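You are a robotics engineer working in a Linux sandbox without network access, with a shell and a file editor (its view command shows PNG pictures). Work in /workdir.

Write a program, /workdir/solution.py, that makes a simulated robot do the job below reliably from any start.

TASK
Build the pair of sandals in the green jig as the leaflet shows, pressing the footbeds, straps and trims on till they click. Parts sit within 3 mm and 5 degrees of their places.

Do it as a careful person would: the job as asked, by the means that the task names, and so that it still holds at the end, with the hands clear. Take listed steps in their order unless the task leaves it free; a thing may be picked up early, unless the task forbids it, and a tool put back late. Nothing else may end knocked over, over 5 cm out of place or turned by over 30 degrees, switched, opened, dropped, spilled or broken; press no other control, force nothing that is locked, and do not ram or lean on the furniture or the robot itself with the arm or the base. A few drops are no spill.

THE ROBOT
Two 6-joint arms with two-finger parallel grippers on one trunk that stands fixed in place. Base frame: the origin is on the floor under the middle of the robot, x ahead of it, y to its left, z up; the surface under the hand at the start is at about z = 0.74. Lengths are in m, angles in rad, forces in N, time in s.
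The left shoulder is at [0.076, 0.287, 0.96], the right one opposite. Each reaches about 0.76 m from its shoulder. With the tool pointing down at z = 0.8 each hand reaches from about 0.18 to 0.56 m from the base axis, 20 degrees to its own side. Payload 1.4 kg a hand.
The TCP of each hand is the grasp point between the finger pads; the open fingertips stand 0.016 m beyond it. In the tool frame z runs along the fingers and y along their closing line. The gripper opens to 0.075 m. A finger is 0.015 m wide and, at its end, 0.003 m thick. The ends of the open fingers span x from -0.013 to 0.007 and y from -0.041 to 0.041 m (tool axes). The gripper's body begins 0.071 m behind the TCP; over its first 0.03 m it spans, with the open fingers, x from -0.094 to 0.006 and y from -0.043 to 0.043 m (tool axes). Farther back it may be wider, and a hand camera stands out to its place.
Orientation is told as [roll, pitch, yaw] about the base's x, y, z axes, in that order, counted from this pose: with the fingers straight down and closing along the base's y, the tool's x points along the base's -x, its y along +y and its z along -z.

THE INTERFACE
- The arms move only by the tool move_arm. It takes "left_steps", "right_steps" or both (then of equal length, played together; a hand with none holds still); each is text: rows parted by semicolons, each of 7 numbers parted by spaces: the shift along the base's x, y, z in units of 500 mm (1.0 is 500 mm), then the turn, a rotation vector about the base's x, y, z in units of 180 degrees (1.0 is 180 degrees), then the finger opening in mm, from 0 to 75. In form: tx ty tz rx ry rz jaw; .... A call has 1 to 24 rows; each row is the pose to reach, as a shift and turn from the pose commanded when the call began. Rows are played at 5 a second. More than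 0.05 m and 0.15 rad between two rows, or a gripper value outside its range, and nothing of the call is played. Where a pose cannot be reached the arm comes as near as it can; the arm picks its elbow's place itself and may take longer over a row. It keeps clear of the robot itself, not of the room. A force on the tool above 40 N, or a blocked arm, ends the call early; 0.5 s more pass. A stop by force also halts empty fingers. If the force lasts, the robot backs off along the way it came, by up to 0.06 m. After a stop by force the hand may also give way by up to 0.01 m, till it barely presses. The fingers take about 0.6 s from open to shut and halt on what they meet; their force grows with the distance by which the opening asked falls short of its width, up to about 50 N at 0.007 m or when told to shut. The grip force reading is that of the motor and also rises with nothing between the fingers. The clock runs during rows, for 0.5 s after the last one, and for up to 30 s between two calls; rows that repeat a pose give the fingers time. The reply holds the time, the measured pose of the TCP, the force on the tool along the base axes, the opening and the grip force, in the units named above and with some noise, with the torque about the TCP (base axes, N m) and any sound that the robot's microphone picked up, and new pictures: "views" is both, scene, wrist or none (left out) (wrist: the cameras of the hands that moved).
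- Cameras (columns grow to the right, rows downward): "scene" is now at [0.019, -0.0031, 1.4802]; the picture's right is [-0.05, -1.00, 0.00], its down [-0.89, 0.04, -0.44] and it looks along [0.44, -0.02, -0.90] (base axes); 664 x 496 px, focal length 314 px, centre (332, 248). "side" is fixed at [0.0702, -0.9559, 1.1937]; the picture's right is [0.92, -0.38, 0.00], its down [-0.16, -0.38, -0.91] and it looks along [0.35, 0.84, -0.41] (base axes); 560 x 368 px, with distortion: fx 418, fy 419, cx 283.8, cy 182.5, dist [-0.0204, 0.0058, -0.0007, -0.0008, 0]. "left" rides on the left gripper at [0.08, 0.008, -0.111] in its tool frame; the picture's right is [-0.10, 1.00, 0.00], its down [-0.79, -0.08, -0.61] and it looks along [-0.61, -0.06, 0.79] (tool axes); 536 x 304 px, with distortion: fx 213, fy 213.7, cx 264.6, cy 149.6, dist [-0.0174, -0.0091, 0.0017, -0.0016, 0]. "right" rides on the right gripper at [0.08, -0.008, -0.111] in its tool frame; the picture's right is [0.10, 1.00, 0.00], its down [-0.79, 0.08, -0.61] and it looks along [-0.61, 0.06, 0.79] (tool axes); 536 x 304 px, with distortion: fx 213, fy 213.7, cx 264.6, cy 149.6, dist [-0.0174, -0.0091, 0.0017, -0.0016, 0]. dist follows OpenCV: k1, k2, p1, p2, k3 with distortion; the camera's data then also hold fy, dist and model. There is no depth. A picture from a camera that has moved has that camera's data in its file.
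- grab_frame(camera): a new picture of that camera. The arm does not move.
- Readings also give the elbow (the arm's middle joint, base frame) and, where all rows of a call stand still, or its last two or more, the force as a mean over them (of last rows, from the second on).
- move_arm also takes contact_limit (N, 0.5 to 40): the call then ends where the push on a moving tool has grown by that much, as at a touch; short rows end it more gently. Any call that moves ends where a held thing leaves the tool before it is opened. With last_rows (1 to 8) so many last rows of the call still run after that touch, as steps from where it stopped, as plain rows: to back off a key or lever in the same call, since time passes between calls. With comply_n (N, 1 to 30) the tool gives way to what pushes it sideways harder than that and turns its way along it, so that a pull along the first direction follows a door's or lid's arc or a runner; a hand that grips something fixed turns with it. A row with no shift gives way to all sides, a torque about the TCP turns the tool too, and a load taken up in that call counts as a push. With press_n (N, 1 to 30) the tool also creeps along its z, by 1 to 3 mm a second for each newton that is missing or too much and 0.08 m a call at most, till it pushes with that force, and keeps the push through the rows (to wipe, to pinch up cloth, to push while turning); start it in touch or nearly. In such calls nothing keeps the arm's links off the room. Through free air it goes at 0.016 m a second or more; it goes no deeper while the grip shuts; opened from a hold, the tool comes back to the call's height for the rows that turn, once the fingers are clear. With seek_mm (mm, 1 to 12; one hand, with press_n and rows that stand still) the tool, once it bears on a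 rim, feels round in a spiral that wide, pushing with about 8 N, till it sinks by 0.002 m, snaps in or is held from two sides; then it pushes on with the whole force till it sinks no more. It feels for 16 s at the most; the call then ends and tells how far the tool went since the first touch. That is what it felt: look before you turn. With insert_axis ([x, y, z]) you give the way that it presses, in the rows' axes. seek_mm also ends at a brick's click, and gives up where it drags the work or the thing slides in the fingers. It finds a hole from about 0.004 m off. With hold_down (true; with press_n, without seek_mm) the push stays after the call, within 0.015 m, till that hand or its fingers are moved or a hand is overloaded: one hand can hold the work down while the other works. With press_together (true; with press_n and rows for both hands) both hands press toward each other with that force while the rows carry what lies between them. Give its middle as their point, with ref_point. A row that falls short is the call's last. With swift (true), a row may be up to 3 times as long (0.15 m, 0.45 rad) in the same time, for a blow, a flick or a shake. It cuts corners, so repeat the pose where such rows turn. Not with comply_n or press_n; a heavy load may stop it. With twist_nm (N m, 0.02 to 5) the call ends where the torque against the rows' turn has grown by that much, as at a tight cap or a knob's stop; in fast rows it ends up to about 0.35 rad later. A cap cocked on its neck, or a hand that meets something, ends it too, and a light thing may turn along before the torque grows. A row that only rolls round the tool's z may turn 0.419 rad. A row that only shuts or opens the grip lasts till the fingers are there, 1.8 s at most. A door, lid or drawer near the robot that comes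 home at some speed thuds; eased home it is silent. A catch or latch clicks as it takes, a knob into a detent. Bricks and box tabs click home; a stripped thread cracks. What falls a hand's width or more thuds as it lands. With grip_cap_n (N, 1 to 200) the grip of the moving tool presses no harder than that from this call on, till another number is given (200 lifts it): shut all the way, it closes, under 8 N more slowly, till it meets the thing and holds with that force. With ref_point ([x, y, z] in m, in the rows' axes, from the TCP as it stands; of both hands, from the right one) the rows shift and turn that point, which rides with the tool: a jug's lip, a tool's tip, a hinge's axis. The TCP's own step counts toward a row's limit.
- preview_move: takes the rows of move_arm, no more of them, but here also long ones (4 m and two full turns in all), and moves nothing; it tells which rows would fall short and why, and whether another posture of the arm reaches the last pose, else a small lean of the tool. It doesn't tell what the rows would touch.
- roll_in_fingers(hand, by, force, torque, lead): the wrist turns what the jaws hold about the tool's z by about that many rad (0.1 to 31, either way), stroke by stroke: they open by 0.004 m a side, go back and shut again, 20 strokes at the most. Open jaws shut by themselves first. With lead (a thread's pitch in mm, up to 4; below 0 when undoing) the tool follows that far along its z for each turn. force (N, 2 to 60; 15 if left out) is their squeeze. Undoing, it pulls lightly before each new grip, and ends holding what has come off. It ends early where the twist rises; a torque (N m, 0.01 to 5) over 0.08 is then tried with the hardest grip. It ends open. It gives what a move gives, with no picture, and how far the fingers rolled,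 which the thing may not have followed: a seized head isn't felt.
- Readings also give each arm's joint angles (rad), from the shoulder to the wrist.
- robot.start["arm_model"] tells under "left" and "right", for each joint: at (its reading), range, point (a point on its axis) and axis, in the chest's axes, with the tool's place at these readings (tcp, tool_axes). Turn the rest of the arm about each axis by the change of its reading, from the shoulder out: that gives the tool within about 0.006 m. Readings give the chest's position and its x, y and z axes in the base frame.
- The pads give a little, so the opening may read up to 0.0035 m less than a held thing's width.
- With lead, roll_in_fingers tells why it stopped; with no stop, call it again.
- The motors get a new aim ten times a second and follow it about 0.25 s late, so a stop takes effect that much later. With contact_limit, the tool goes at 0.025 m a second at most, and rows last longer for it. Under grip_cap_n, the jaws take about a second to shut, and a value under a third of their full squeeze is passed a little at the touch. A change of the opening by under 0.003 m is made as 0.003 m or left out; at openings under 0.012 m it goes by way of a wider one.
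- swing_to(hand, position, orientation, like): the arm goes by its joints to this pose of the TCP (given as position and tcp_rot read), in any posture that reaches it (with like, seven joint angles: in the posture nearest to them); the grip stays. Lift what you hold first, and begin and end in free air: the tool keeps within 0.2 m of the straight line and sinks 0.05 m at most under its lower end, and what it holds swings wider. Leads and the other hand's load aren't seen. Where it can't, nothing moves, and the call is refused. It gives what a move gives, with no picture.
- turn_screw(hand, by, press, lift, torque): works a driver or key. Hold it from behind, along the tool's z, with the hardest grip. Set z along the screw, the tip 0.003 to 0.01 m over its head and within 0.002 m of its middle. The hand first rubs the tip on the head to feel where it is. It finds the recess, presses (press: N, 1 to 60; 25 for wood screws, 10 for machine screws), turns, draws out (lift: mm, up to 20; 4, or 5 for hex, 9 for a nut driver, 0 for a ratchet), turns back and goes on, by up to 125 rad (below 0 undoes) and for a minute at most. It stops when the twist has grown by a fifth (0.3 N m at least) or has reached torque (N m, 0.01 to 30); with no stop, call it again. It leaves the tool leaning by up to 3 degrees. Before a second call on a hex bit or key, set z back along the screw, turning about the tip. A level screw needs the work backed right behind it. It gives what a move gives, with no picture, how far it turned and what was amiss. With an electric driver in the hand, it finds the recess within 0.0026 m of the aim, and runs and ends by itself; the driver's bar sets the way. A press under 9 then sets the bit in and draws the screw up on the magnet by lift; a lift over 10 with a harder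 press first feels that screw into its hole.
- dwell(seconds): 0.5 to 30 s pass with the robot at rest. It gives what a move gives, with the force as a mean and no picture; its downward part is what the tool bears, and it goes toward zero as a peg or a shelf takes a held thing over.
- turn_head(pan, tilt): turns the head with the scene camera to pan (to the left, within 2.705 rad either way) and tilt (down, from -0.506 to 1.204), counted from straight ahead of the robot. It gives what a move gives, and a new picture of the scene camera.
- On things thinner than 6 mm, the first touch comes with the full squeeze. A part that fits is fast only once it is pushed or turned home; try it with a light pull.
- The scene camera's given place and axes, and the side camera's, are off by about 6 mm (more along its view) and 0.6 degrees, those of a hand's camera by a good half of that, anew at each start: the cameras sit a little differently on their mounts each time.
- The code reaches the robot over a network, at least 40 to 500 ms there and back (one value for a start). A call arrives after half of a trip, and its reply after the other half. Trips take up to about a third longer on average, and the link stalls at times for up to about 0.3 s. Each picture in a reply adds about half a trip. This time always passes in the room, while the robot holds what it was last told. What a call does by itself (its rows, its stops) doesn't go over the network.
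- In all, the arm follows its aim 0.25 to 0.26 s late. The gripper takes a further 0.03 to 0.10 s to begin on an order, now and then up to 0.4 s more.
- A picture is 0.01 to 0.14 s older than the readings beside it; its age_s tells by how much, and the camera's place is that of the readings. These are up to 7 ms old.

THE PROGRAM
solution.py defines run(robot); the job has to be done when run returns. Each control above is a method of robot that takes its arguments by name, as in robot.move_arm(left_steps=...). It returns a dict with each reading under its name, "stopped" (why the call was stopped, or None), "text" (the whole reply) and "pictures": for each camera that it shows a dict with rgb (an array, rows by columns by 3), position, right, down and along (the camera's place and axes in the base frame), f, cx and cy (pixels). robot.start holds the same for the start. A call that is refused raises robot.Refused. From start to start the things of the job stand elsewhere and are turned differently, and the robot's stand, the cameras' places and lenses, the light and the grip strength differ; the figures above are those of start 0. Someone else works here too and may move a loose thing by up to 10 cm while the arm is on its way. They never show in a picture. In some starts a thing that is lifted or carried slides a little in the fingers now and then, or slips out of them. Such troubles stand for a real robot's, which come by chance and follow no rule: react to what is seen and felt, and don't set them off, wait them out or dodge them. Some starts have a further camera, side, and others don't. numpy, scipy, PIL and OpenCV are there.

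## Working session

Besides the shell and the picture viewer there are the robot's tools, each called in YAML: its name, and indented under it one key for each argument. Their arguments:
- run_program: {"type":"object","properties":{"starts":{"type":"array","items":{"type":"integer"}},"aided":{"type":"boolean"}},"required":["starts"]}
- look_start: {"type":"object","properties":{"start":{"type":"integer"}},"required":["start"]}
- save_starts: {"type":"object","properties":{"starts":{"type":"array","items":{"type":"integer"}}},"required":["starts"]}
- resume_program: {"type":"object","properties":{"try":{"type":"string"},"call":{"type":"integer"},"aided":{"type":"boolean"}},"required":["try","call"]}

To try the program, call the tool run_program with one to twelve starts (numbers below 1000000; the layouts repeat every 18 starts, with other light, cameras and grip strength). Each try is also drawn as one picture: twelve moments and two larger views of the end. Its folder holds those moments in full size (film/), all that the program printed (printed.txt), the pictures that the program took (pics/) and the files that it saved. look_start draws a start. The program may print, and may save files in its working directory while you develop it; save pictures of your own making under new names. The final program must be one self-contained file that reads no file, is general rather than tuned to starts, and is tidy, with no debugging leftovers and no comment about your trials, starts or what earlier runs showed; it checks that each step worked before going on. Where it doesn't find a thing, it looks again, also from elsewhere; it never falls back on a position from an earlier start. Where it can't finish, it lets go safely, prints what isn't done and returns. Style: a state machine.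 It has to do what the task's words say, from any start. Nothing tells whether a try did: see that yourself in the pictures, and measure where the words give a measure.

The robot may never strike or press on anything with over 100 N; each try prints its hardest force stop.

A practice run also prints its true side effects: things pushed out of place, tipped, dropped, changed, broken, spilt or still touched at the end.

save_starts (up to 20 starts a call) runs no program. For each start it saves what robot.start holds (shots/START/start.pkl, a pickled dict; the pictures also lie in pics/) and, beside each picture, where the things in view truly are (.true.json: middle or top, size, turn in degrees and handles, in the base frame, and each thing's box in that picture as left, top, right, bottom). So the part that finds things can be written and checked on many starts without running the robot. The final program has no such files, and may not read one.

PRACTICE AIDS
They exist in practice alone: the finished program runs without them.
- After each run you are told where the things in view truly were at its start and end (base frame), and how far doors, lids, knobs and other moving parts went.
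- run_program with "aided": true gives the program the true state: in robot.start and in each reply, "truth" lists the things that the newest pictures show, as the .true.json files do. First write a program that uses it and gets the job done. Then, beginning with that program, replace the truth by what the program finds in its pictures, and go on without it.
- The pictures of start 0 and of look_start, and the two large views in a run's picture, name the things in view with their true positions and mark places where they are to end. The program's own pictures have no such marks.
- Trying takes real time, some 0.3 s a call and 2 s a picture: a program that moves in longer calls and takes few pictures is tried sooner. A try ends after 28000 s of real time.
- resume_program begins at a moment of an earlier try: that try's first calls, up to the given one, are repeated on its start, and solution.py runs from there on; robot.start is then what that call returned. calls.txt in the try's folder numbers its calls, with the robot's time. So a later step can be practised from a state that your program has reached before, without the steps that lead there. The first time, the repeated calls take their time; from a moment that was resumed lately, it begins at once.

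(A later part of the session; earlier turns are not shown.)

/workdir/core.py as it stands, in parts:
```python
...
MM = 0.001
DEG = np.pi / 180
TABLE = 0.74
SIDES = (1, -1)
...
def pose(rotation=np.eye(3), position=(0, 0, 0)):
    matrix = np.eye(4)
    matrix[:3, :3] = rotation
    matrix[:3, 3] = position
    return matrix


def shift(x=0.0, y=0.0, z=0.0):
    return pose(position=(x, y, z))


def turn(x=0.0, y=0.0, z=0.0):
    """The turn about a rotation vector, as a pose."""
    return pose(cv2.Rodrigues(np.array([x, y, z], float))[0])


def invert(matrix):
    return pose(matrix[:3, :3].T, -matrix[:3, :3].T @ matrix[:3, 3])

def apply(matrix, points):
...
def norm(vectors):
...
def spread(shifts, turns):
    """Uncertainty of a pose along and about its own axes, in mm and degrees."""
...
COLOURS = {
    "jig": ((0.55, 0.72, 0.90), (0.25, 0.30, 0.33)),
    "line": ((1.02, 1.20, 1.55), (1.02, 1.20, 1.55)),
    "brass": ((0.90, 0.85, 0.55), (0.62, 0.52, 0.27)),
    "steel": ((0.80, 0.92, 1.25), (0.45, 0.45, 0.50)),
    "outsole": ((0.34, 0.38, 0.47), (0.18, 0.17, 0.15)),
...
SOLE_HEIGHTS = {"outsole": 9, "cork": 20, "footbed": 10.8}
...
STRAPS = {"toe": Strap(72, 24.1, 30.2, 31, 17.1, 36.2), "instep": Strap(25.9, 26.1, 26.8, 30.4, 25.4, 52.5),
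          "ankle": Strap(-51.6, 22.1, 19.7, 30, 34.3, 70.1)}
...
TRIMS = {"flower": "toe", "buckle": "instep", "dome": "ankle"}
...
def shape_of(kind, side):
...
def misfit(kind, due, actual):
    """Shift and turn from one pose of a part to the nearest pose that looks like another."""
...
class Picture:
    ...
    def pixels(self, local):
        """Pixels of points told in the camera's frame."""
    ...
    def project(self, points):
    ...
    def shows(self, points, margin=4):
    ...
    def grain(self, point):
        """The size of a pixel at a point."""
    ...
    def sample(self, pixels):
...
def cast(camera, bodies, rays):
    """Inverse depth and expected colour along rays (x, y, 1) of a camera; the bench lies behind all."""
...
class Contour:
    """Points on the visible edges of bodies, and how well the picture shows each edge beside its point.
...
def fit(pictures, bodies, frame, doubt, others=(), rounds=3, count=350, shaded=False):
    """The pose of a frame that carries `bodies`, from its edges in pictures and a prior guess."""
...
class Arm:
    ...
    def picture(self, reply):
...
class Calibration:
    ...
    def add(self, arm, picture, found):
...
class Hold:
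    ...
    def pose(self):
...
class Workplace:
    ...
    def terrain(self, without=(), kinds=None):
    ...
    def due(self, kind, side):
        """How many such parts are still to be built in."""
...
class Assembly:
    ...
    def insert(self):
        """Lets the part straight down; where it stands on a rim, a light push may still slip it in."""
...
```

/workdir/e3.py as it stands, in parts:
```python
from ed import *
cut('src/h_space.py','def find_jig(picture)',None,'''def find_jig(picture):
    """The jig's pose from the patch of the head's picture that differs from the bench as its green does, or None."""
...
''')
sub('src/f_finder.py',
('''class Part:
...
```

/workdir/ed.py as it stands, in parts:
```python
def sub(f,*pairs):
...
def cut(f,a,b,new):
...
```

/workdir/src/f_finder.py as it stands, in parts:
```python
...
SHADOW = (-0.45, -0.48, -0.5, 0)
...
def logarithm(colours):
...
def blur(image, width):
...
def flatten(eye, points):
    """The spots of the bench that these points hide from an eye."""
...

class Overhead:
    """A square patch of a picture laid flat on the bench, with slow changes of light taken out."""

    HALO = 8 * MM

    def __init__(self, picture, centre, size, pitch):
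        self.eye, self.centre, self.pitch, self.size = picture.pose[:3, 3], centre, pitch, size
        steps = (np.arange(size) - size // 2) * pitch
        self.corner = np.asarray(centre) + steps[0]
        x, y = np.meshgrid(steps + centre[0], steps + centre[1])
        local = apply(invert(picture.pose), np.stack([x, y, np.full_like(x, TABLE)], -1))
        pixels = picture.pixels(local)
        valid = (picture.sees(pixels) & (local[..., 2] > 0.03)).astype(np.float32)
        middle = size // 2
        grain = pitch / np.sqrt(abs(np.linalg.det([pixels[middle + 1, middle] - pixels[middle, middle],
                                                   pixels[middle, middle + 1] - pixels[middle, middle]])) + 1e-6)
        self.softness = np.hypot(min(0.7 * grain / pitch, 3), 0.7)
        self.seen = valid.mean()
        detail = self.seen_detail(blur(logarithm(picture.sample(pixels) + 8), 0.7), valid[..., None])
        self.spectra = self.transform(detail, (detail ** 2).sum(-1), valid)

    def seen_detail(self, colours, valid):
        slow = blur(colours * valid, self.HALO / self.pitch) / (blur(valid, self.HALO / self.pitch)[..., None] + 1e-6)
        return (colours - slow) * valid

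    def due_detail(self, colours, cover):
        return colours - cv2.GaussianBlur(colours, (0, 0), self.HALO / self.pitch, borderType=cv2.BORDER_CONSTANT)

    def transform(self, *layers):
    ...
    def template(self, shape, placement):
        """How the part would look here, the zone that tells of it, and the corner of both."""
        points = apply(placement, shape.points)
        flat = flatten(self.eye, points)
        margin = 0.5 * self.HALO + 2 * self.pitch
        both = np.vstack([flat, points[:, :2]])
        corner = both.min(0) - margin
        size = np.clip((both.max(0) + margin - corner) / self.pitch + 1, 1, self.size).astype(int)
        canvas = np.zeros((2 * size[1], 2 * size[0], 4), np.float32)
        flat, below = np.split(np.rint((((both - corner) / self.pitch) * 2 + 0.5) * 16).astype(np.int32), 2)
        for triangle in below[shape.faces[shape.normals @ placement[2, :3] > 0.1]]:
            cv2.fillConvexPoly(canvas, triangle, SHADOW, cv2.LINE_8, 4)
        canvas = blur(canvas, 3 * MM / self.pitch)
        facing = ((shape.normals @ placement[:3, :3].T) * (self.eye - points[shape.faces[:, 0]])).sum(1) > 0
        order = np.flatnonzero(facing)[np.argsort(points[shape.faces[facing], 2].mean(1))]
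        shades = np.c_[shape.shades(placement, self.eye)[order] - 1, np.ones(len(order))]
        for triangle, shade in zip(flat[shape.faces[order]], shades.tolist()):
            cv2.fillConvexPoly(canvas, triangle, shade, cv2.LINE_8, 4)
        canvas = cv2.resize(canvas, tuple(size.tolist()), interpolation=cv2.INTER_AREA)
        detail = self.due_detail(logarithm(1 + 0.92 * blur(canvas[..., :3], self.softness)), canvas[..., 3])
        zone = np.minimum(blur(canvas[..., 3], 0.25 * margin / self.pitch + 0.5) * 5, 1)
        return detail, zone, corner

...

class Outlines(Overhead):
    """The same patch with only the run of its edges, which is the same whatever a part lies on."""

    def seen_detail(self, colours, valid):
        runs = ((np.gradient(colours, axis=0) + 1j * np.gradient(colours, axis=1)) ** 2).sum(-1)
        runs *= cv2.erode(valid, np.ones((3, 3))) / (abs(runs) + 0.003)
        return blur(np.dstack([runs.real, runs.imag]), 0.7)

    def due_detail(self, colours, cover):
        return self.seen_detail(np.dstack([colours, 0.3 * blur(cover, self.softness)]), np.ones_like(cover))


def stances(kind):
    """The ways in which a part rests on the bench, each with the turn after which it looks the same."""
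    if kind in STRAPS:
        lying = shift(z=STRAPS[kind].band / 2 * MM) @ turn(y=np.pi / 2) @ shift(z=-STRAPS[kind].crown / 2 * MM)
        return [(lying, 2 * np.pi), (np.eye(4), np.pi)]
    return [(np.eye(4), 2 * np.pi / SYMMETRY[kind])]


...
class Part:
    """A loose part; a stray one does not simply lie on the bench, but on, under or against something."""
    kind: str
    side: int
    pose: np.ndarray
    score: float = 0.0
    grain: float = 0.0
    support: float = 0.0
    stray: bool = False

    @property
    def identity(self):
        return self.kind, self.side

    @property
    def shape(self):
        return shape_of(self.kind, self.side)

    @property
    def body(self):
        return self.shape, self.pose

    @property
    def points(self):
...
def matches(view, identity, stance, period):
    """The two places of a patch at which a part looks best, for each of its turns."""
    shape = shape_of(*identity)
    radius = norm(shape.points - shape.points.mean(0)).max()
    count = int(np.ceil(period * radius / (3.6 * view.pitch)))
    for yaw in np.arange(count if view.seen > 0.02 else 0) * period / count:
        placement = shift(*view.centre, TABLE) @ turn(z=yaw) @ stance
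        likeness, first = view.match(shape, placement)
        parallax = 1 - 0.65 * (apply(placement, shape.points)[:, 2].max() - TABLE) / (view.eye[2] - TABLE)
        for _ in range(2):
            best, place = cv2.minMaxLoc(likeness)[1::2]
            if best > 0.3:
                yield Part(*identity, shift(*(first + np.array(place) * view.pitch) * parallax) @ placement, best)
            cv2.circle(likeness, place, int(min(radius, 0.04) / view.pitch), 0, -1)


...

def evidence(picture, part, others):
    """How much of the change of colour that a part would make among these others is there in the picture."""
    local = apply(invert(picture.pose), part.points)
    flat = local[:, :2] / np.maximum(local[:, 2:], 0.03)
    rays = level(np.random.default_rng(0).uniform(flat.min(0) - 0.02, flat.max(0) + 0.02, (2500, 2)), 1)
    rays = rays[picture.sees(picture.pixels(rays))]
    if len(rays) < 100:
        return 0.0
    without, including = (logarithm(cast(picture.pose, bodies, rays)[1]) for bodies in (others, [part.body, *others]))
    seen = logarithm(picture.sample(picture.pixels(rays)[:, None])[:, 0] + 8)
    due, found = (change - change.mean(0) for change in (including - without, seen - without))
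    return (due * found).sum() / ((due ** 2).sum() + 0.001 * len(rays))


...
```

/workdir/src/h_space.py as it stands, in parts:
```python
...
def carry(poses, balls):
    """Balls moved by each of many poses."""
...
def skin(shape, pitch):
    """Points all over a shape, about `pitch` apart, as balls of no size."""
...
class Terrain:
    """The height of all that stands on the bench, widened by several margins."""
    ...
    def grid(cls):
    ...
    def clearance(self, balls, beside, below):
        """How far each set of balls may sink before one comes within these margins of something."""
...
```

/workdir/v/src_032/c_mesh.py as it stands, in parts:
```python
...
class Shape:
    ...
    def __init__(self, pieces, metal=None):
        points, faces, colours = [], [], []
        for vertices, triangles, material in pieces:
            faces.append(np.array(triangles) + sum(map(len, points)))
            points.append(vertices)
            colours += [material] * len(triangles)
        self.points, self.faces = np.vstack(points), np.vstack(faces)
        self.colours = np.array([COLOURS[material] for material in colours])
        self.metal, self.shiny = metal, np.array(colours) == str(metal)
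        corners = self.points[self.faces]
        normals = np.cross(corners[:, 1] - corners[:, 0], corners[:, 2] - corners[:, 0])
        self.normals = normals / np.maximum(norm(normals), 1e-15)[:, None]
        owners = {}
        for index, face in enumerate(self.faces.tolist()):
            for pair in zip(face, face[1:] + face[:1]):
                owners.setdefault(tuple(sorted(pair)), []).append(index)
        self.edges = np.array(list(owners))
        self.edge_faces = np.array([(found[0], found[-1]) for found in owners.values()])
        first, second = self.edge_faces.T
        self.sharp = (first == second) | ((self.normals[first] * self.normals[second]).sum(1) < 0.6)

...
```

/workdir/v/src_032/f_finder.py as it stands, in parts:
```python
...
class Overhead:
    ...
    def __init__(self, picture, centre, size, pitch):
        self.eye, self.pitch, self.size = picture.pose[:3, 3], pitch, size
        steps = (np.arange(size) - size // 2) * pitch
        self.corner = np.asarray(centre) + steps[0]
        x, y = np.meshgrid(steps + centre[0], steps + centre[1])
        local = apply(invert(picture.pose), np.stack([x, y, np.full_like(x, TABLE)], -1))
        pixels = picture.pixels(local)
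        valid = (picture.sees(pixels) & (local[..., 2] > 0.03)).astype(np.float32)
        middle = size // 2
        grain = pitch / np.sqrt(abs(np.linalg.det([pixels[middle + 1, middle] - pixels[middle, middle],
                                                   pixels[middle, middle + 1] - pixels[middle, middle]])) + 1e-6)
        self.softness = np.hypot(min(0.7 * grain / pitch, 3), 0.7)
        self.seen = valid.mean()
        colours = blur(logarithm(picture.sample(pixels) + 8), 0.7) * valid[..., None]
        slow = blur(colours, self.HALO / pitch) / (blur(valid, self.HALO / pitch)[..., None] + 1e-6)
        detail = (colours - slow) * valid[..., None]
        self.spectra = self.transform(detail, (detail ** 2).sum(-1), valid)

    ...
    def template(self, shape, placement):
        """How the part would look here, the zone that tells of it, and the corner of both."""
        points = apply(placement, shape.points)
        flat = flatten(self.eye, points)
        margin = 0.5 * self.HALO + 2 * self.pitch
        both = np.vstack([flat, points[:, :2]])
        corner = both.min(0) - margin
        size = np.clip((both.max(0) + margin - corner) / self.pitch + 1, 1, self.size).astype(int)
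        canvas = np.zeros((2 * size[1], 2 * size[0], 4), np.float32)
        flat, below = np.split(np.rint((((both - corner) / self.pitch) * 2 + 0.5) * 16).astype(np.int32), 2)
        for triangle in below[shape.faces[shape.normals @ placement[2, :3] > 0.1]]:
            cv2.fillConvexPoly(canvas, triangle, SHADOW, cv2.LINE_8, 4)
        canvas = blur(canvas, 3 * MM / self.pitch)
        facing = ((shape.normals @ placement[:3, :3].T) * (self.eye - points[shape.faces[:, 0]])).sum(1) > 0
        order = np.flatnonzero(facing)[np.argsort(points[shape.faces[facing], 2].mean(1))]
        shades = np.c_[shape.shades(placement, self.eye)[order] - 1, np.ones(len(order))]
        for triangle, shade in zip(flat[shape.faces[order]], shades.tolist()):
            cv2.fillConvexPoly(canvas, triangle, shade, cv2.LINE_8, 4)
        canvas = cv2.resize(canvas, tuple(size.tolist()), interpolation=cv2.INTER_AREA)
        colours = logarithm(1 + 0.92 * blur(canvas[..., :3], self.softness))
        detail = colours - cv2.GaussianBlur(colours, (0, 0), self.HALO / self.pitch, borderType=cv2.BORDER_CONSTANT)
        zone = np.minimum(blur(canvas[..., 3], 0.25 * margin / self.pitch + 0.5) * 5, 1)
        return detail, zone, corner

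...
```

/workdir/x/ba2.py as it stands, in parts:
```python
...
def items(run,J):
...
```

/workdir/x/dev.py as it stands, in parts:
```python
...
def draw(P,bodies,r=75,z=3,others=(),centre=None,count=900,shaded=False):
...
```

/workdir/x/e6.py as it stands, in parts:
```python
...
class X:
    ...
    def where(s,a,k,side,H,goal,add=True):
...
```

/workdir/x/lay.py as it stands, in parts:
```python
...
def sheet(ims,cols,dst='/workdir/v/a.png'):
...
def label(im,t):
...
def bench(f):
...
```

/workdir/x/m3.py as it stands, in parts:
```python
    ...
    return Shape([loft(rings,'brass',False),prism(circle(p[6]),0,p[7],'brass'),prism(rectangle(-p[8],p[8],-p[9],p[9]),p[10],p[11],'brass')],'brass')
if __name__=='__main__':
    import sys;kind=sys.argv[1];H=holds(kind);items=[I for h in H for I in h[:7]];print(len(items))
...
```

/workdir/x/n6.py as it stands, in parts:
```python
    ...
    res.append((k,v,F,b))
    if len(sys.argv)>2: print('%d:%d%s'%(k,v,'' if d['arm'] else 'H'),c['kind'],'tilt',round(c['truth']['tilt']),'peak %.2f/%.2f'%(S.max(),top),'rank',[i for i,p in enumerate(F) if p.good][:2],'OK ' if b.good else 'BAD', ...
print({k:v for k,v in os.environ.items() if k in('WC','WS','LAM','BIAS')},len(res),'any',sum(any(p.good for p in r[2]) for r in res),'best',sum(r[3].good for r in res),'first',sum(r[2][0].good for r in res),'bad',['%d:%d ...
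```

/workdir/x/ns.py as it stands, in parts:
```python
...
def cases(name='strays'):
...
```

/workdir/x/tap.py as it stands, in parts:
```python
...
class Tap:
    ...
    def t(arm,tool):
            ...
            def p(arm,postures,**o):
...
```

```bash
cd /workdir/x && export OMP_NUM_THREADS=1; (timeout 570 python3 n6.py s0 v > ../v/o1.txt & timeout 570 python3 n6.py s1 v > ../v/o2.txt; wait); cat ../v/o1.txt ../v/o2.txt
```

```text
0:0 footbed tilt 8 peak 0.05/0.05 rank [0, 3] OK  (3,9) sup 0.89 len 567 nov 0.31 col 0.43 vis 0.69 pen -2 gap 0 4.6s
0:1 footbed tilt 8 peak 0.05/0.05 rank [3, 5] BAD (3,0) sup 0.77 len 643 nov 0.32 col 0.33 vis 0.92 pen -8 gap 2 4.7s
4:0 cork tilt 29 peak 0.07/0.07 rank [0, 2] OK  (2,26) sup 0.72 len 630 nov 0.43 col 0.64 vis 0.93 pen -3 gap -2 3.0s
4:1 cork tilt 29 peak 0.09/0.09 rank [0, 7] OK  (2,30) sup 0.74 len 614 nov 0.52 col 0.69 vis 0.68 pen -0 gap -3 2.9s
4:2 cork tilt 29 peak 0.11/0.11 rank [2] OK  (1,29) sup 0.83 len 343 nov 0.57 col 0.78 vis 0.33 pen -0 gap -5 3.2s
6:0 cork tilt 14 peak 0.06/0.06 rank [0, 1] OK  (1,13) sup 0.86 len 536 nov 0.46 col 0.65 vis 1.00 pen -1 gap -1 4.5s
6:1 cork tilt 14 peak 0.08/0.08 rank [0, 1] OK  (1,14) sup 0.87 len 521 nov 0.43 col 0.55 vis 1.00 pen -1 gap -1 3.2s
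8:0 footbed tilt 0 peak 0.07/0.07 rank [0, 4] OK  (2,0) sup 0.96 len 625 nov 0.37 col 0.12 vis 1.00 pen 1 gap -1 3.0s
8:1 footbed tilt 0 peak 0.03/0.03 rank [0] OK  (2,0) sup 0.86 len 309 nov 0.24 col 0.17 vis 0.66 pen -1 gap 1 2.6s
10:0 outsole tilt 8 peak 0.05/0.05 rank [0, 1] OK  (1,8) sup 0.96 len 613 nov 0.39 col 0.62 vis 0.98 pen 1 gap -2 3.0s
12:0 cork tilt 0 peak 0.11/0.11 rank [0, 7] OK  (2,0) sup 0.74 len 429 nov 0.31 col 0.66 vis 0.81 pen 0 gap -26 2.9s
12:1 cork tilt 0 peak 0.09/0.09 rank [0] OK  (1,1) sup 0.94 len 311 nov 0.38 col 0.72 vis 0.53 pen 1 gap -27 3.0s
14:0 outsole tilt 0 peak 0.10/0.10 rank [0] OK  (2,1) sup 0.92 len 631 nov 0.53 col 0.77 vis 0.97 pen 2 gap -8 3.2s
14:1 outsole tilt 0 peak 0.10/0.10 rank [0, 2] OK  (2,1) sup 0.92 len 352 nov 0.40 col 0.75 vis 0.56 pen 1 gap -8 3.3s
16:0 cork tilt 0 peak 0.12/0.12 rank [0, 5] OK  (3,1) sup 0.93 len 550 nov 0.46 col 0.62 vis 0.97 pen 0 gap -0 2.9s
18:0 outsole tilt 1 peak 0.04/0.04 rank [0, 7] OK  (2,0) sup 0.98 len 280 nov 0.48 col 0.72 vis 0.76 pen 1 gap -1 2.7s
18:1 outsole tilt 1 peak 0.05/0.05 rank [0] OK  (3,2) sup 0.95 len 359 nov 0.47 col 0.70 vis 0.66 pen 3 gap -4 2.8s
20:0 cork tilt 34 peak 0.11/0.11 rank [0] OK  (1,34) sup 0.85 len 354 nov 0.52 col 0.63 vis 0.86 pen -2 gap -5 2.9s
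20:1H cork tilt 34 peak 0.12/0.12 rank [1] OK  (11,34) sup 0.90 len 175 nov 0.54 col 0.72 vis 1.00 pen 4 gap -12 2.5s
22:0 cork tilt 29 peak 0.10/0.10 rank [0, 4] OK  (2,29) sup 0.95 len 550 nov 0.57 col 0.80 vis 0.93 pen 1 gap -3 3.1s
22:1 cork tilt 29 peak 0.10/0.10 rank [0, 1] OK  (1,28) sup 0.95 len 485 nov 0.50 col 0.73 vis 0.84 pen 1 gap -5 3.2s
26:0 cork tilt 0 peak 0.07/0.07 rank [0] OK  (1,1) sup 0.91 len 492 nov 0.50 col 0.34 vis 0.53 pen 1 gap -1 3.3s
28:0 outsole tilt 9 peak 0.05/0.05 rank [0, 2] OK  (2,9) sup 0.93 len 584 nov 0.38 col 0.57 vis 0.98 pen 1 gap -2 3.3s
28:1 outsole tilt 9 peak 0.06/0.06 rank [0, 1] OK  (2,9) sup 0.84 len 893 nov 0.42 col 0.56 vis 1.00 pen 2 gap -2 3.4s
30:0 cork tilt 30 peak 0.12/0.12 rank [0] OK  (1,29) sup 0.81 len 387 nov 0.56 col 0.78 vis 0.80 pen -1 gap -4 3.2s
30:1 cork tilt 30 peak 0.10/0.10 rank [1, 7] OK  (1,30) sup 0.82 len 378 nov 0.49 col 0.73 vis 0.85 pen 0 gap -4 3.3s
30:2 cork tilt 30 peak 0.10/0.10 rank [1] OK  (1,30) sup 0.85 len 357 nov 0.50 col 0.78 vis 0.57 pen 0 gap -4 3.3s
32:0 footbed tilt 32 peak 0.06/0.06 rank [] BAD (31,169) sup 0.29 len 145 nov 0.15 col 0.22 vis 0.70 pen 9 gap -74 4.3s
32:1 footbed tilt 32 peak 0.05/0.05 rank [0, 2] OK  (8,35) sup 0.75 len 519 nov 0.21 col 0.63 vis 0.82 pen 4 gap -6 4.3s
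32:2 footbed tilt 32 peak 0.06/0.06 rank [2, 3] BAD (11,6) sup 0.55 len 511 nov 0.25 col 0.54 vis 0.68 pen 28 gap -29 4.6s
36:0 outsole tilt 0 peak 0.08/0.08 rank [0, 1] OK  (4,0) sup 0.96 len 541 nov 0.42 col 0.78 vis 0.99 pen 1 gap -9 3.0s
36:1 outsole tilt 0 peak 0.10/0.10 rank [0] OK  (4,0) sup 0.96 len 641 nov 0.48 col 0.78 vis 0.83 pen 2 gap -10 2.8s
38:0 footbed tilt 0 peak 0.00/0.01 rank [] BAD (7,7) sup 0.68 len 263 nov 0.25 col -0.06 vis 0.47 pen 2 gap -2 2.6s
38:1 footbed tilt 0 peak 0.03/0.03 rank [0] OK  (7,0) sup 0.88 len 292 nov 0.28 col 0.08 vis 0.66 pen 1 gap -1 2.8s
40:0 outsole tilt 0 peak 0.04/0.04 rank [0, 4] OK  (2,0) sup 0.97 len 384 nov 0.40 col 0.65 vis 0.74 pen -6 gap -0 2.8s
40:1 outsole tilt 0 peak 0.09/0.09 rank [0, 1] OK  (1,0) sup 0.96 len 392 nov 0.49 col 0.65 vis 0.59 pen -6 gap -0 3.2s
{} 36 any 34 best 32 first 28 bad ['0:1', '32:0', '32:2', '38:0']
1:0 footbed tilt 8 peak 0.06/0.06 rank [0] OK  (2,9) sup 0.88 len 644 nov 0.23 col 0.42 vis 0.83 pen -1 gap -0 4.5s
1:1 footbed tilt 8 peak 0.04/0.04 rank [0, 1] OK  (2,8) sup 0.81 len 604 nov 0.26 col 0.29 vis 0.99 pen -2 gap 0 4.7s
5:0 outsole tilt 0 peak 0.08/0.08 rank [0, 3] OK  (0,0) sup 0.96 len 468 nov 0.49 col 0.66 vis 0.96 pen 1 gap -1 2.8s
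5:1 outsole tilt 0 peak 0.10/0.10 rank [0, 6] OK  (1,0) sup 0.95 len 893 nov 0.59 col 0.70 vis 1.00 pen 1 gap -1 3.1s
7:0 footbed tilt 0 peak 0.04/0.09 rank [] BAD (33,4) sup 0.94 len 377 nov 0.34 col 0.07 vis 0.67 pen -8 gap 8 2.7s
7:1 footbed tilt 0 peak 0.03/0.03 rank [0, 2] OK  (2,1) sup 0.77 len 261 nov 0.24 col 0.11 vis 0.72 pen 1 gap -1 2.4s
7:2 footbed tilt 0 peak 0.03/0.03 rank [0] OK  (3,0) sup 0.81 len 409 nov 0.24 col 0.11 vis 0.97 pen 1 gap -1 2.6s
11:0 cork tilt 0 peak 0.06/0.06 rank [0, 1] OK  (1,1) sup 0.95 len 288 nov 0.40 col 0.45 vis 0.52 pen 1 gap -1 2.8s
11:1 cork tilt 0 peak 0.05/0.05 rank [0] OK  (4,0) sup 0.81 len 276 nov 0.37 col 0.33 vis 0.42 pen 0 gap -0 3.5s
13:0 footbed tilt 3 peak 0.05/0.05 rank [0, 3] BAD (8,19) sup 0.51 len 357 nov 0.35 col 0.46 vis 0.34 pen 30 gap -32 4.1s
13:1H footbed tilt 3 peak 0.05/0.06 rank [0, 3] BAD (18,10) sup 0.64 len 244 nov 0.28 col 0.48 vis 0.86 pen 15 gap -17 4.0s
15:0 outsole tilt 0 peak 0.05/0.05 rank [0] OK  (3,1) sup 0.96 len 395 nov 0.51 col 0.76 vis 0.57 pen 2 gap -10 2.8s
15:1 outsole tilt 0 peak 0.11/0.11 rank [0, 7] OK  (3,0) sup 0.94 len 599 nov 0.41 col 0.74 vis 0.79 pen 1 gap -9 3.5s
19:0 cork tilt 20 peak 0.11/0.11 rank [1, 7] OK  (10,19) sup 0.58 len 293 nov 0.52 col 0.68 vis 0.68 pen 12 gap -12 2.9s
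21:0 cork tilt 33 peak 0.11/0.11 rank [2] OK  (7,30) sup 0.74 len 481 nov 0.49 col 0.76 vis 0.56 pen 0 gap -7 3.1s
21:2 cork tilt 33 peak 0.11/0.11 rank [0, 7] OK  (9,28) sup 0.72 len 525 nov 0.56 col 0.60 vis 0.75 pen -3 gap -3 3.1s
23:0 cork tilt 7 peak 0.09/0.09 rank [0, 7] OK  (1,7) sup 0.90 len 533 nov 0.43 col 0.55 vis 0.95 pen 0 gap -5 3.0s
23:1 cork tilt 7 peak 0.06/0.06 rank [0] OK  (3,4) sup 0.76 len 360 nov 0.38 col 0.45 vis 0.90 pen 2 gap -3 3.2s
25:0 outsole tilt 13 peak 0.05/0.05 rank [0, 1] OK  (1,13) sup 0.94 len 475 nov 0.51 col 0.73 vis 0.87 pen 0 gap -1 3.2s
25:1 outsole tilt 13 peak 0.07/0.07 rank [2] OK  (6,7) sup 0.59 len 317 nov 0.46 col 0.74 vis 0.55 pen -2 gap -1 3.3s
25:2 outsole tilt 13 peak 0.08/0.08 rank [0, 1] OK  (1,12) sup 0.97 len 546 nov 0.51 col 0.67 vis 0.81 pen -1 gap -0 3.4s
27:0 footbed tilt 33 peak 0.07/0.07 rank [0, 6] OK  (3,33) sup 0.66 len 331 nov 0.27 col 0.46 vis 0.43 pen -1 gap -2 5.2s
27:1H footbed tilt 33 peak 0.07/0.07 rank [0, 2] OK  (2,32) sup 0.50 len 160 nov 0.19 col 0.38 vis 1.00 pen -1 gap -2 3.8s
29:0 cork tilt 25 peak 0.09/0.09 rank [2, 3] OK  (2,24) sup 0.86 len 438 nov 0.55 col 0.76 vis 0.73 pen 1 gap -4 3.1s
29:1 cork tilt 25 peak 0.08/0.08 rank [0, 3] OK  (1,24) sup 0.90 len 462 nov 0.49 col 0.68 vis 0.78 pen -1 gap -14 3.2s
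29:2 cork tilt 25 peak 0.08/0.08 rank [0, 2] OK  (3,24) sup 0.83 len 443 nov 0.49 col 0.67 vis 0.75 pen -0 gap -16 3.2s
31:0 cork tilt 30 peak 0.08/0.08 rank [0] OK  (3,30) sup 0.76 len 434 nov 0.45 col 0.68 vis 0.57 pen 3 gap -58 5.3s
31:1 cork tilt 30 peak 0.07/0.07 rank [1, 6] OK  (1,28) sup 0.74 len 328 nov 0.41 col 0.66 vis 0.71 pen -3 gap -52 2.9s
33:0 footbed tilt 12 peak 0.03/0.03 rank [] BAD (100,32) sup 0.52 len 519 nov 0.09 col 0.24 vis 0.91 pen 13 gap -16 4.4s
37:0 outsole tilt 5 peak 0.07/0.07 rank [0, 5] OK  (2,5) sup 0.91 len 579 nov 0.39 col 0.58 vis 0.83 pen 2 gap -9 3.0s
37:1 outsole tilt 5 peak 0.05/0.05 rank [0, 3] OK  (2,4) sup 0.89 len 371 nov 0.41 col 0.58 vis 0.60 pen 0 gap -5 2.9s
41:0 cork tilt 0 peak 0.10/0.10 rank [0] OK  (2,0) sup 0.90 len 300 nov 0.44 col 0.28 vis 0.74 pen 1 gap -1 3.0s
41:1 cork tilt 0 peak 0.05/0.05 rank [0] OK  (3,0) sup 0.88 len 448 nov 0.36 col 0.25 vis 0.86 pen 1 gap -1 3.1s
{} 33 any 31 best 29 first 26 bad ['7:0', '13:0', '13:1', '33:0']
```

```bash
cd /workdir && cp -r src v/src_before_backdrop && cat > src/h_stray.py <<'E'


# ---------------------------------------------------------------- finding a part that has fallen

def runs_of(colours):
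    """The edges of an image as vectors of a length up to 1, turned by twice the edge's direction."""
    runs = ((np.gradient(colours, axis=0) + 1j * np.gradient(colours, axis=1)) ** 2).sum(-1)
    return (np.dstack([runs.real, runs.imag]) / (abs(runs)[..., None] + 0.015)).astype(np.float32)


def least_miss(seen, choices):
    """How far each colour is from the nearest of its choices; shadows make brightness count less than hue."""
    return np.min([(((seen - choice) * (0.5, 1, 1)) ** 2).sum(-1) for choice in choices], 0)


def attitudes(kind):
    """Turns of a part, of which one comes near to whatever way it has come to lie in."""
    if kind in STRAPS:
        tilts = [turn(y=np.arccos(rise)) @ turn(z=1.94 * k) for k, rise in enumerate(np.linspace(-1, 1, 45))]
        tilts.append(turn(y=np.pi / 2))
    else:
        tilts = [turn(x=roll * DEG) for roll in ((0, -25, 25, -50, 50) if kind in SOLE_HEIGHTS else (0, 45, 90, 135, 180))]
    count = 60 if kind in SOLE_HEIGHTS else 20
    return [turn(z=2 * np.pi * (k + 0.38 * n) / count) @ tilt for n, tilt in enumerate(tilts) for k in range(count)]


class Backdrop:
    """The colours and edges of a picture that the known things do not account for, on the terrain's grid."""

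    BORDER = 250

    def __init__(self, picture, known, bench):
        self.picture, self.known, self.eye, self.grid = picture, known, picture.pose[:3, 3], Terrain.grid()
        self.altitude = self.eye[2] - TABLE
        self.valid = picture.shows(self.grid) & bench.free & (norm(self.grid - self.eye) < 2.2 * self.altitude)
        local = apply(invert(picture.pose), self.grid[self.valid])
        due, self.heights = np.ones(self.grid.shape, np.float32), np.zeros(Terrain.SIZE)
        nearness, due[self.valid] = cast(picture.pose, known, local / local[:, 2:])
        self.heights[self.valid] = self.altitude * (1 - 1 / np.maximum(nearness * local[:, 2], 1))
        due, self.seen = logarithm(blur(due, 0.6)), logarithm(picture.sample(picture.project(self.grid)) + 8)
        self.seen -= np.median((self.seen - due)[self.valid], 0) if self.valid.any() else 0
        self.surprise = least_miss(self.seen, (np.roll(due, step, (0, 1)) for step in itertools.product((-1, 0, 1), repeat=2)))
        runs = runs_of(blur(self.seen, 0.5)) * ndimage.binary_erosion(self.valid, iterations=2)[..., None]
        foreseen = 1.5 * (blur(runs_of(due), 1) * runs).sum(-1) / (norm(runs) ** 2 + 1e-6)
        self.edges = runs * (1 - np.clip(foreseen, 0, 1))[..., None]
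        bare = np.full(Terrain.SIZE, TABLE, np.float32)
        self.terrain = Terrain(bare, known)
        arches = [shape_of(kind, side) for kind in (*STRAPS, *TRIMS) for side in SIDES]
        self.solid = cv2.erode(Terrain(bare, [body for body in known if body[0] not in arches]).levels[0], np.ones((7, 7)))

    def odds(self, kind):
        """From -1 where the known things fit a colour best, to 1 where such a part does."""
        colours = shape_of(kind, 1).colours
        top, wall = colours[0]
        miss = least_miss(self.seen, logarithm(np.vstack([np.linspace(top, wall, 4), 0.7 * wall])))
        return (self.surprise - miss) / (self.surprise + miss + 0.08) * self.valid

    def find(self, identity, near, scope):
        """The part, looked for where the picture shows most signs of it, and rather near a point; or None."""
        odds, radius = self.odds(identity[0]), shape_of(*identity).radius
        signs = blur(np.maximum(blur(odds, 1), 0.05) * blur(norm(self.edges), 1.5), 0.3 * radius / Terrain.PITCH)
        signs *= self.valid / (1 + (norm(self.grid[..., :2] - flatten(self.eye, near)) / scope) ** 2)
        for _ in range(2):
            cell = np.unravel_index(signs.argmax(), signs.shape)
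            found = [self.examine(guess) for guess in self.guesses(identity, odds, cell)] if signs[cell] > 0.005 else []
            if any(found):
                return max(filter(None, found), key=lambda part: part.score)
            signs *= norm(self.grid - self.grid[cell]) > max(radius, 0.04)
        return None

    def guesses(self, identity, odds, cell, count=8):
        """The poses around a cell that cover most of what is unaccounted for, on high ground or on low."""
        shape, found, kept = shape_of(*identity), [], []
        reach = int(0.7 * shape.radius / Terrain.PITCH) + 3
        nearby = self.valid & (norm(self.grid - self.grid[cell]) < 0.6 * reach * Terrain.PITCH)
        low, high = np.percentile(self.heights[nearby], (10, 90))
        for floor in (low, high) if high - low > 0.01 else (low,):
            exposed = self.valid & (self.heights < floor + 8 * MM)
            layers = np.dstack([0.12 * np.maximum(odds, np.where(exposed, -1, -0.15)), blur(self.edges, 0.9),
                                np.where(exposed, -0.18, -0.05)])
            layers = np.pad(layers.astype(np.float32), ((self.BORDER,), (self.BORDER,), (0,)))
            for attitude in attitudes(identity[0]):
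                placement = attitude @ shift(*-shape.middle)
                scale = 1 - (floor - apply(placement, shape.points)[:, 2].min()) / self.altitude
                placement = shift(*self.eye + (self.grid[cell] - self.eye) * scale) @ placement
                template, corner = self.template(shape, placement)
                (top, left), (rows, columns) = corner + self.BORDER - reach, np.add(template.shape[:2], 2 * reach)
                likeness = cv2.matchTemplate(layers[top:top + rows, left:left + columns], template, cv2.TM_CCORR)
                best, place = cv2.minMaxLoc(likeness)[1::2]
                found.append(Part(*identity, shift(*np.subtract(place[::-1], reach) * Terrain.PITCH * scale) @ placement, best))
        for part in sorted(found, key=lambda part: -part.score):
            if len(kept) < count and all(norm(misfit(part.kind, part.pose, other.pose) * np.repeat((1, shape.radius), 3)) > 0.018
                                         for other in kept):
                kept.append(part)
        return kept

    def template(self, shape, placement):
        """A part's cover, its edges and their strength, with the first cell of these."""
        flat = (flatten(self.eye, apply(placement, shape.points)) - Terrain.CORNER) / Terrain.PITCH
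        flat = np.clip(flat, -100, np.add(Terrain.SIZE, 100))
        corner = flat.min(0).astype(int) - 2
        size = flat.max(0).astype(int) + 4 - corner
        canvas = np.zeros((*2 * size, 4), np.float32)
        paint(canvas, shape, placement, self.eye, (flat - corner)[:, ::-1])
        canvas = cv2.resize(canvas, size[::-1].tolist(), interpolation=cv2.INTER_AREA)
        runs = runs_of(canvas[..., 2:] * (0.8, 0.5))
        return np.dstack([canvas[..., 3], runs, norm(runs)]), corner

    def shown(self, part):
        """The share of a part that is in plain view."""
        points = carry(part.pose, skin(part.shape, 4 * MM))[:, :3]
        cells = Terrain.cells(flatten(self.eye, points))
        return (self.valid[cells] & (points[:, 2] > TABLE + self.heights[cells] - 4 * MM)).mean()

    def novelty(self, part):
        """The share of a part's outline along which the picture has edges that nothing else accounts for."""
        contour = Contour(self.picture, [part.body], self.known, shaded=True)
        cells = Terrain.cells(flatten(self.eye, apply(self.picture.pose, contour.local)))
        return cv2.dilate(norm(self.edges), np.ones((2, 2)))[cells].sum() / (len(contour.local) + 5)

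    def examine(self, part):
        """Fits a part's edges in all six directions; None unless they are borne out, and it rests on something."""
        frame = part.pose @ shift(*part.shape.middle)
        bodies, sight = [(part.shape, shift(*-part.shape.middle))], apply(invert(frame), self.eye)
        doubt = spread(3, (12, 5, 3) if part.kind in SOLE_HEIGHTS else 7)
        doubt[:3, :3] += np.outer(sight, sight) / (sight @ sight) * 6 * MM
        found = fit([self.picture], bodies, frame, doubt, self.known, rounds=4)
        found = fit([self.picture], bodies, found.pose, 0.6 * doubt, self.known)
        part = Part(*part.identity, found.pose @ bodies[0][1], 0, self.picture.grain(part.centre), found.support, True)
        if found.support < 0.5:
            return None
        balls, novelty, leeway = carry(part.pose, skin(part.shape, 4 * MM)), self.novelty(part), 4 * MM + 3 * part.grain
        part.score = found.support * novelty * self.shown(part) ** 0.5
        part.info = dict(nov=novelty, vis=self.shown(part), pen=1000 * (self.solid[Terrain.cells(balls)] - balls[:, 2]).max(), gap=1000 * self.terrain.clearance(balls, 3 * MM, 0), len=found.length)
        sunk, afloat = (self.solid[Terrain.cells(balls)] - balls[:, 2]).max(), self.terrain.clearance(balls, 3 * MM, 0)
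        return part if max(sunk, afloat) < leeway and part.score > 0.1 else None
E
python3 - <<'E'
from ed import *
cut('src/f_finder.py','class Outlines(Overhead)','def stances(kind)','')
cut('src/f_finder.py','\n\ndef evidence(picture',None,'')
cut('src/f_finder.py','        flat, below = np.split(','        canvas = cv2.resize(canvas','''        below = sixteenths((points[:, :2] - corner) / self.pitch)
        for triangle in below[shape.faces[shape.normals @ placement[2, :3] > 0.1]]:
            cv2.fillConvexPoly(canvas, triangle, SHADOW, cv2.LINE_8, 4)
        canvas = blur(canvas, 3 * MM / self.pitch)
        paint(canvas, shape, placement, self.eye, (flat - corner) / self.pitch)
''')
sub('src/f_finder.py',('class Overhead:','''def sixteenths(pixels):
    """Pixels as OpenCV draws them on a canvas of twice the size."""
    return np.ascontiguousarray(np.rint((2 * pixels + 0.5) * 16), np.int32)


def paint(canvas, shape, placement, eye, pixels):
    """Draws by how much a shape's shades differ from the bench, and its cover, with its points at these pixels."""
    corners = apply(placement, shape.points)[shape.faces]
    facing = ((shape.normals @ placement[:3, :3].T) * (eye - corners[:, 0])).sum(1) > 0
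    order = np.flatnonzero(facing)[np.argsort(corners[facing, :, 2].mean(1))]
    shades = np.c_[shape.shades(placement, eye)[order] - 1, np.ones(len(order))]
    for triangle, shade in zip(sixteenths(pixels)[shape.faces[order]], shades.tolist()):
        cv2.fillConvexPoly(canvas, triangle, shade, cv2.LINE_8, 4)


class Overhead:'''),
('''        detail = self.seen_detail(blur(logarithm(picture.sample(pixels) + 8), 0.7), valid[..., None])
        self.spectra = self.transform(detail, (detail ** 2).sum(-1), valid)

    def seen_detail(self, colours, valid):
        slow = blur(colours * valid, self.HALO / self.pitch) / (blur(valid, self.HALO / self.pitch)[..., None] + 1e-6)
        return (colours - slow) * valid

    def due_detail(self, colours, cover):
        return colours - cv2.GaussianBlur(colours, (0, 0), self.HALO / self.pitch, borderType=cv2.BORDER_CONSTANT)
''','''        colours = blur(logarithm(picture.sample(pixels) + 8), 0.7) * valid[..., None]
        detail = colours - blur(colours, self.HALO / pitch) * (valid / (blur(valid, self.HALO / pitch) + 1e-6))[..., None]
        self.spectra = self.transform(detail, (detail ** 2).sum(-1), valid)
'''),
('''        detail = self.due_detail(logarithm(1 + 0.92 * blur(canvas[..., :3], self.softness)), canvas[..., 3])
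''','''        colours = logarithm(1 + 0.92 * blur(canvas[..., :3], self.softness))
        detail = colours - cv2.GaussianBlur(colours, (0, 0), self.HALO / self.pitch, borderType=cv2.BORDER_CONSTANT)
'''),
('''    radius = norm(shape.points - shape.points.mean(0)).max()
    count = int(np.ceil(period * radius / (3.6 * view.pitch)))''','''    count = int(np.ceil(period * shape.radius / (3.6 * view.pitch)))'''),
("min(radius, 0.04) / view.pitch","min(shape.radius, 0.04) / view.pitch"))
sub('src/c_mesh.py',('''        self.colours = np.array([COLOURS''','''        self.middle = self.points.mean(0)
        self.radius = norm(self.points - self.middle).max()
        self.colours = np.array([COLOURS'''))
sub('src/h_space.py',('''    @property
    def ground(self):''','''    @property
    def free(self):
        return (self.ground <= np.float32(TABLE)) & (self.area > 0)

    @property
    def ground(self):'''))
sub('src/h_stray.py',('''        colours = shape_of(kind, 1).colours
        top, wall = colours[0]
''','''        top, wall = shape_of(kind, 1).colours[0]
'''))
E
cat build.py; python3 build.py; cat > x/n7.py <<'E'
from ns import *
import types
def errs(c,p):
    S=p.shape.points;m=apply(p.pose,(S.min(0)+S.max(0))/2);t=c['truth']
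    return norm(m-t['centre']-c['offset'])*1000,np.degrees(np.arccos(np.clip(p.pose[2,2],-1,1)))
def show(p): return 'sc %.2f sup %.2f '%(p.score,p.support)+' '.join('%s %.2f'%(k,v) if abs(v)<1.01 and k in('nov','vis') else '%s %.0f'%(k,v) for k,v in p.info.items())
if __name__=='__main__':
  C=cases(sys.argv[1]);n=ok=bad=0;ks=eval(sys.argv[2])
  for k,c in enumerate(C):
    if not ks(k,c) or not c['truth']: continue
    for v,d in enumerate(c['views'][:2] if c['kind'] in SOLE_HEIGHTS else c['views']):
        P=d['picture'];t0=time.time();idn=(c['kind'],c['side']);t=np.array(c['truth']['centre'])+c['offset'];bench=types.SimpleNamespace(free=c['bare'])
        B=Backdrop(P,d['known'],bench);p=B.find(idn,c['lost'][:3,3],.15);vis=P.shows(t) and t[2]>.7;n+=vis;tag='%d:%d%s %s %d'%(k,v,'' if d['arm'] else 'H',c['kind'],c['truth']['tilt'])
        if p:
            e=errs(c,p);good=e[0]<(11 if d['arm'] else 16) and abs(e[1]-c['truth']['tilt'])<12;ok+=good;bad+=not good
            if not good or p.score<.25: print(tag,'ok ' if good else 'BAD','(%.0f,%.0f)'%e,show(p),'%.0fs'%(time.time()-t0),flush=True)
            if good:
                g=Backdrop(P,d['known']+[p.body],bench).find(idn,c['lost'][:3,3],.15)
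                if g: print(tag,'GHOST','(%.0f,%.0f)'%errs(c,g),show(g),flush=True)
        elif vis: print(tag,'none',flush=True)
  print(n,ok,bad)
E
cd x; export OMP_NUM_THREADS=1; (timeout 570 python3 n7.py strays "lambda k,c:k%2" > ../v/o1.txt 2>&1 & timeout 570 python3 n7.py strays "lambda k,c:k%2==0" > ../v/o2.txt 2>&1; wait); cat ../v/o1.txt ../v/o2.txt
```

```text
import glob,sys
src=''.join(open(f).read() for f in sorted(glob.glob('/workdir/src/[a-z]_*.py')))
open('/workdir/core.py','w').write(src)
3:1 instep 155 BAD (234,90) sc 0.28 sup 0.68 nov 0.48 vis 0.76 pen -1 gap 1 len 141 2s
3:2H instep 155 BAD (355,98) sc 0.28 sup 0.72 nov 0.60 vis 0.43 pen 11 gap -51 len 47 2s
7:0 footbed 0 none
7:1 footbed 0 none
9:1 toe 90 BAD (363,129) sc 0.29 sup 0.62 nov 0.61 vis 0.58 pen -1 gap -29 len 160 5s
9:2H toe 90 GHOST (392,69) sc 0.53 sup 0.76 nov 0.73 vis 0.91 pen 1 gap -31 len 107
11:0 cork 0 none
11:1 cork 0 none
13:0 footbed 3 none
13:1H footbed 3 BAD (39,15) sc 0.40 sup 0.64 nov 0.63 vis 0.99 pen 6 gap -6 len 310 4s
17:0 instep 90 BAD (270,99) sc 0.21 sup 0.60 nov 0.44 vis 0.64 pen -0 gap 0 len 105 3s
17:1H instep 90 BAD (375,60) sc 0.27 sup 0.60 nov 0.50 vis 0.80 pen -1 gap -43 len 51 5s
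27:0 footbed 33 ok  (3,33) sc 0.25 sup 0.66 nov 0.52 vis 0.52 pen -1 gap -2 len 332 5s
27:1H footbed 33 ok  (6,32) sc 0.20 sup 0.51 nov 0.40 vis 1.00 pen -3 gap 0 len 157 3s
27:1H footbed 33 GHOST (86,40) sc 0.11 sup 0.54 nov 0.20 vis 1.00 pen -14 gap 9 len 174
31:0 cork 30 none
31:1 cork 30 BAD (19,22) sc 0.33 sup 0.70 nov 0.60 vis 0.64 pen -15 gap -47 len 269 4s
33:0 footbed 12 none
35:1 toe 100 BAD (128,91) sc 0.76 sup 0.82 nov 0.92 vis 1.00 pen 3 gap -3 len 214 2s
35:2 toe 100 BAD (127,89) sc 0.65 sup 0.77 nov 0.90 vis 0.87 pen -0 gap 0 len 356 5s
39:2 toe 157 none
39:3 toe 157 GHOST (33,93) sc 0.12 sup 0.60 nov 0.29 vis 0.45 pen -4 gap -45 len 66
39:4 toe 157 none
43:4 toe 161 BAD (22,57) sc 0.19 sup 0.66 nov 0.74 vis 0.16 pen -1 gap -27 len 69 2s
43:5H toe 161 BAD (16,92) sc 0.67 sup 0.83 nov 0.80 vis 1.00 pen -0 gap 0 len 87 2s
43 29 11
2:0 instep 0 GHOST (90,110) sc 0.11 sup 0.55 nov 0.62 vis 0.11 pen 0 gap -34 len 29
20:1H cork 34 GHOST (90,6) sc 0.35 sup 0.57 nov 0.61 vis 1.00 pen 7 gap -68 len 198
24:0 toe 127 none
24:3 toe 127 BAD (9,151) sc 0.45 sup 0.64 nov 0.74 vis 0.90 pen 4 gap -30 len 296 3s
32:0 footbed 32 none
38:0 footbed 0 none
38:1 footbed 0 none
40 36 1
```

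```bash
cd /workdir/x && cat > n8.py <<'E'
from n7 import *
C=cases(sys.argv[1]);ims=[]
for key in sys.argv[2:]:
    k,v=map(int,key.strip('g').split(':'));c=C[k];d=c['views'][v];P=d['picture'];idn=(c['kind'],c['side']);t=np.array(c['truth']['centre'])+c['offset'];bench=types.SimpleNamespace(free=c['bare'])
    known=d['known'];B=Backdrop(P,known,bench);p=B.find(idn,c['lost'][:3,3],.15)
    if 'g' in key: known=known+[p.body];B=Backdrop(P,known,bench);p=B.find(idn,c['lost'][:3,3],.15)
    r=(45 if c['kind'] not in SOLE_HEIGHTS else 110)*min(1,1.3e-3/P.grain(t))*1.3;u=P.project(p.centre if p else t)
    a=draw(P,known,r=r,z=130/r,centre=u,count=1500)
    if p:
        b=draw(P,[p.body],r=r,z=130/r,others=known,centre=u,count=300);m=(b==(0,255,255)).all(-1);a[m]=(255,255,0)
    ims.append(label(a,key+' '+c['kind']))
sheet(ims,6)
E
OMP_NUM_THREADS=1 python3 n8.py strays 3:1 3:2 9:1 9:2g 17:0 17:1 35:1 39:2 39:4 24:0 7:0 7:1 11:0 11:1 31:0 38:0 38:1 20:1g
```

```text
(no output)
```

View /workdir/v/a.png

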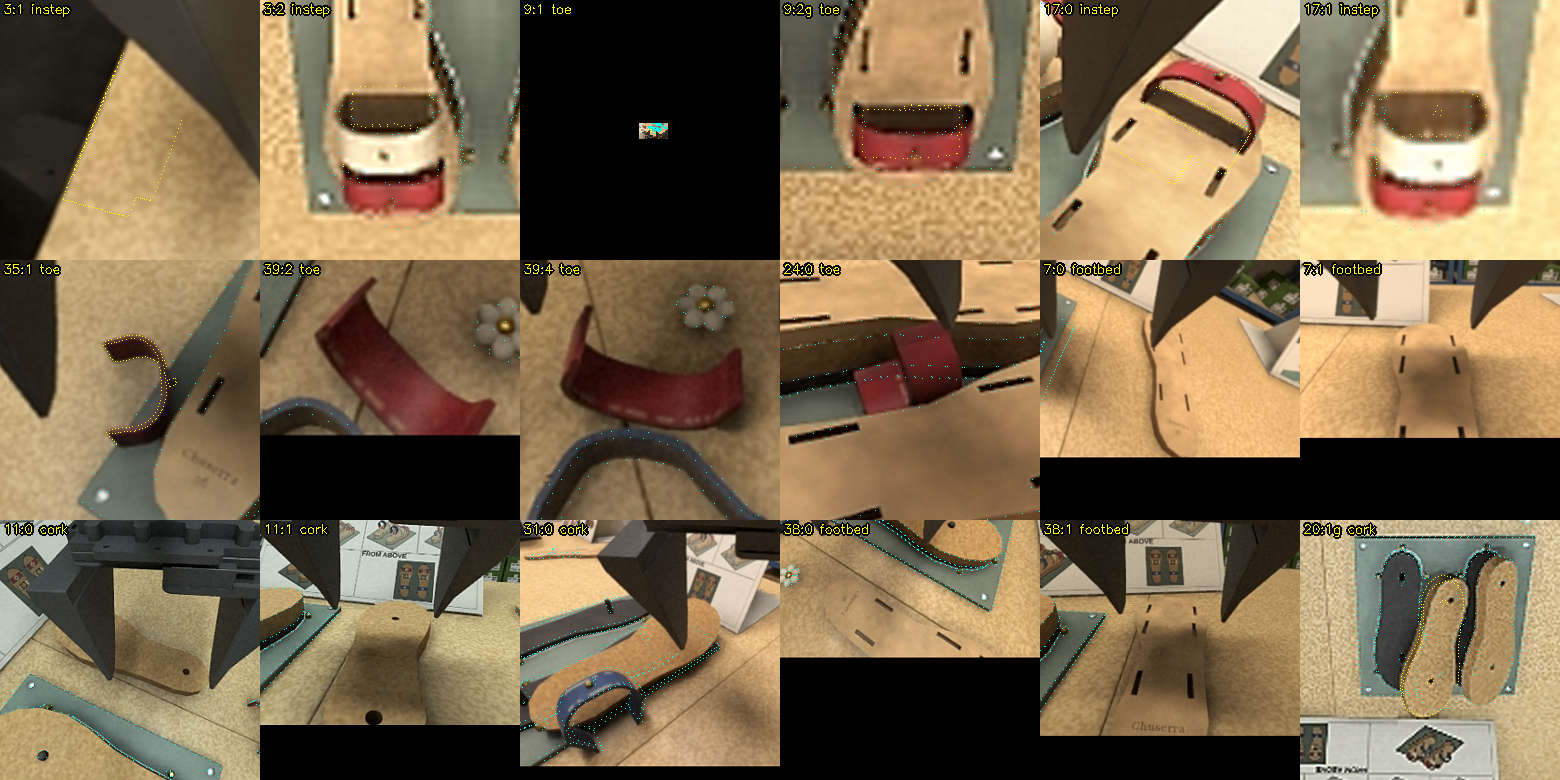

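```bash
cd /workdir/x && cat > n9.py <<'E'
from n7 import *
C=cases(sys.argv[1])
for key in sys.argv[2:]:
    k,v=map(int,key.strip('g').split(':'));c=C[k];d=c['views'][v];P=d['picture'];idn=(c['kind'],c['side']);t=np.array(c['truth']['centre'])+c['offset'];bench=types.SimpleNamespace(free=c['bare'])
    B=Backdrop(P,d['known'],bench);gs=B.guesses;ex=B.examine;print(key,c['kind'],c['truth']['tilt'],'valid',B.valid[Terrain.cells(flatten(B.eye,t))])
    def g(i,o,cell): print('  peak off %.0f'%(1000*norm(B.grid[cell][:2]-flatten(B.eye,t))));return gs(i,o,cell)
    pf=core.fit;last=[]
    def f(*a,**k): r=pf(*a,**k);last.append((r,a[1]));return r
    core.fit=f
    def e(p):
        r=ex(p);q=Part(*p.identity,last[-1][0].pose@last[-1][1][0][1]);print('     %.0f (%.0f,%.0f) > (%.0f,%.0f) %.2f'%(p.score,*errs(c,p),*errs(c,q),last[-1][0].support),show(r) if r else '');return r
    B.guesses=g;B.examine=e;B.find(idn,c['lost'][:3,3],.15);core.fit=pf
E
OMP_NUM_THREADS=1 python3 n9.py strays 39:2 24:0 7:1 11:1
```

```text
39:2 toe 157 valid True
24:0 toe 127 valid True
7:1 footbed 0 valid True
11:1 cork 0 valid True
```

```bash
cd /workdir/x && cat > /tmp/t.py <<'E'
import sys;sys.path.insert(0,'/workdir/x')
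from n7 import *
C=cases();c=C[39];d=c['views'][2];P=d['picture'];B=Backdrop(P,d['known'],types.SimpleNamespace(free=c['bare']))
o=B.odds('toe');t=np.array(c['truth']['centre'])+c['offset'];i,j=Terrain.cells(flatten(B.eye,t))
print(np.isnan(o).sum(),o[i,j],np.isnan(B.edges).sum(),norm(B.edges).max(),c['lost'][:3,3],B.eye,flatten(B.eye,c['lost'][:3,3]))
E
python3 /tmp/t.py
```

```text
0 0.8688157433780196 0 0.9931491 [ 0.3 -0.   0.9] [ 0.2 -0.1  1. ] [1.4 0.6]
```

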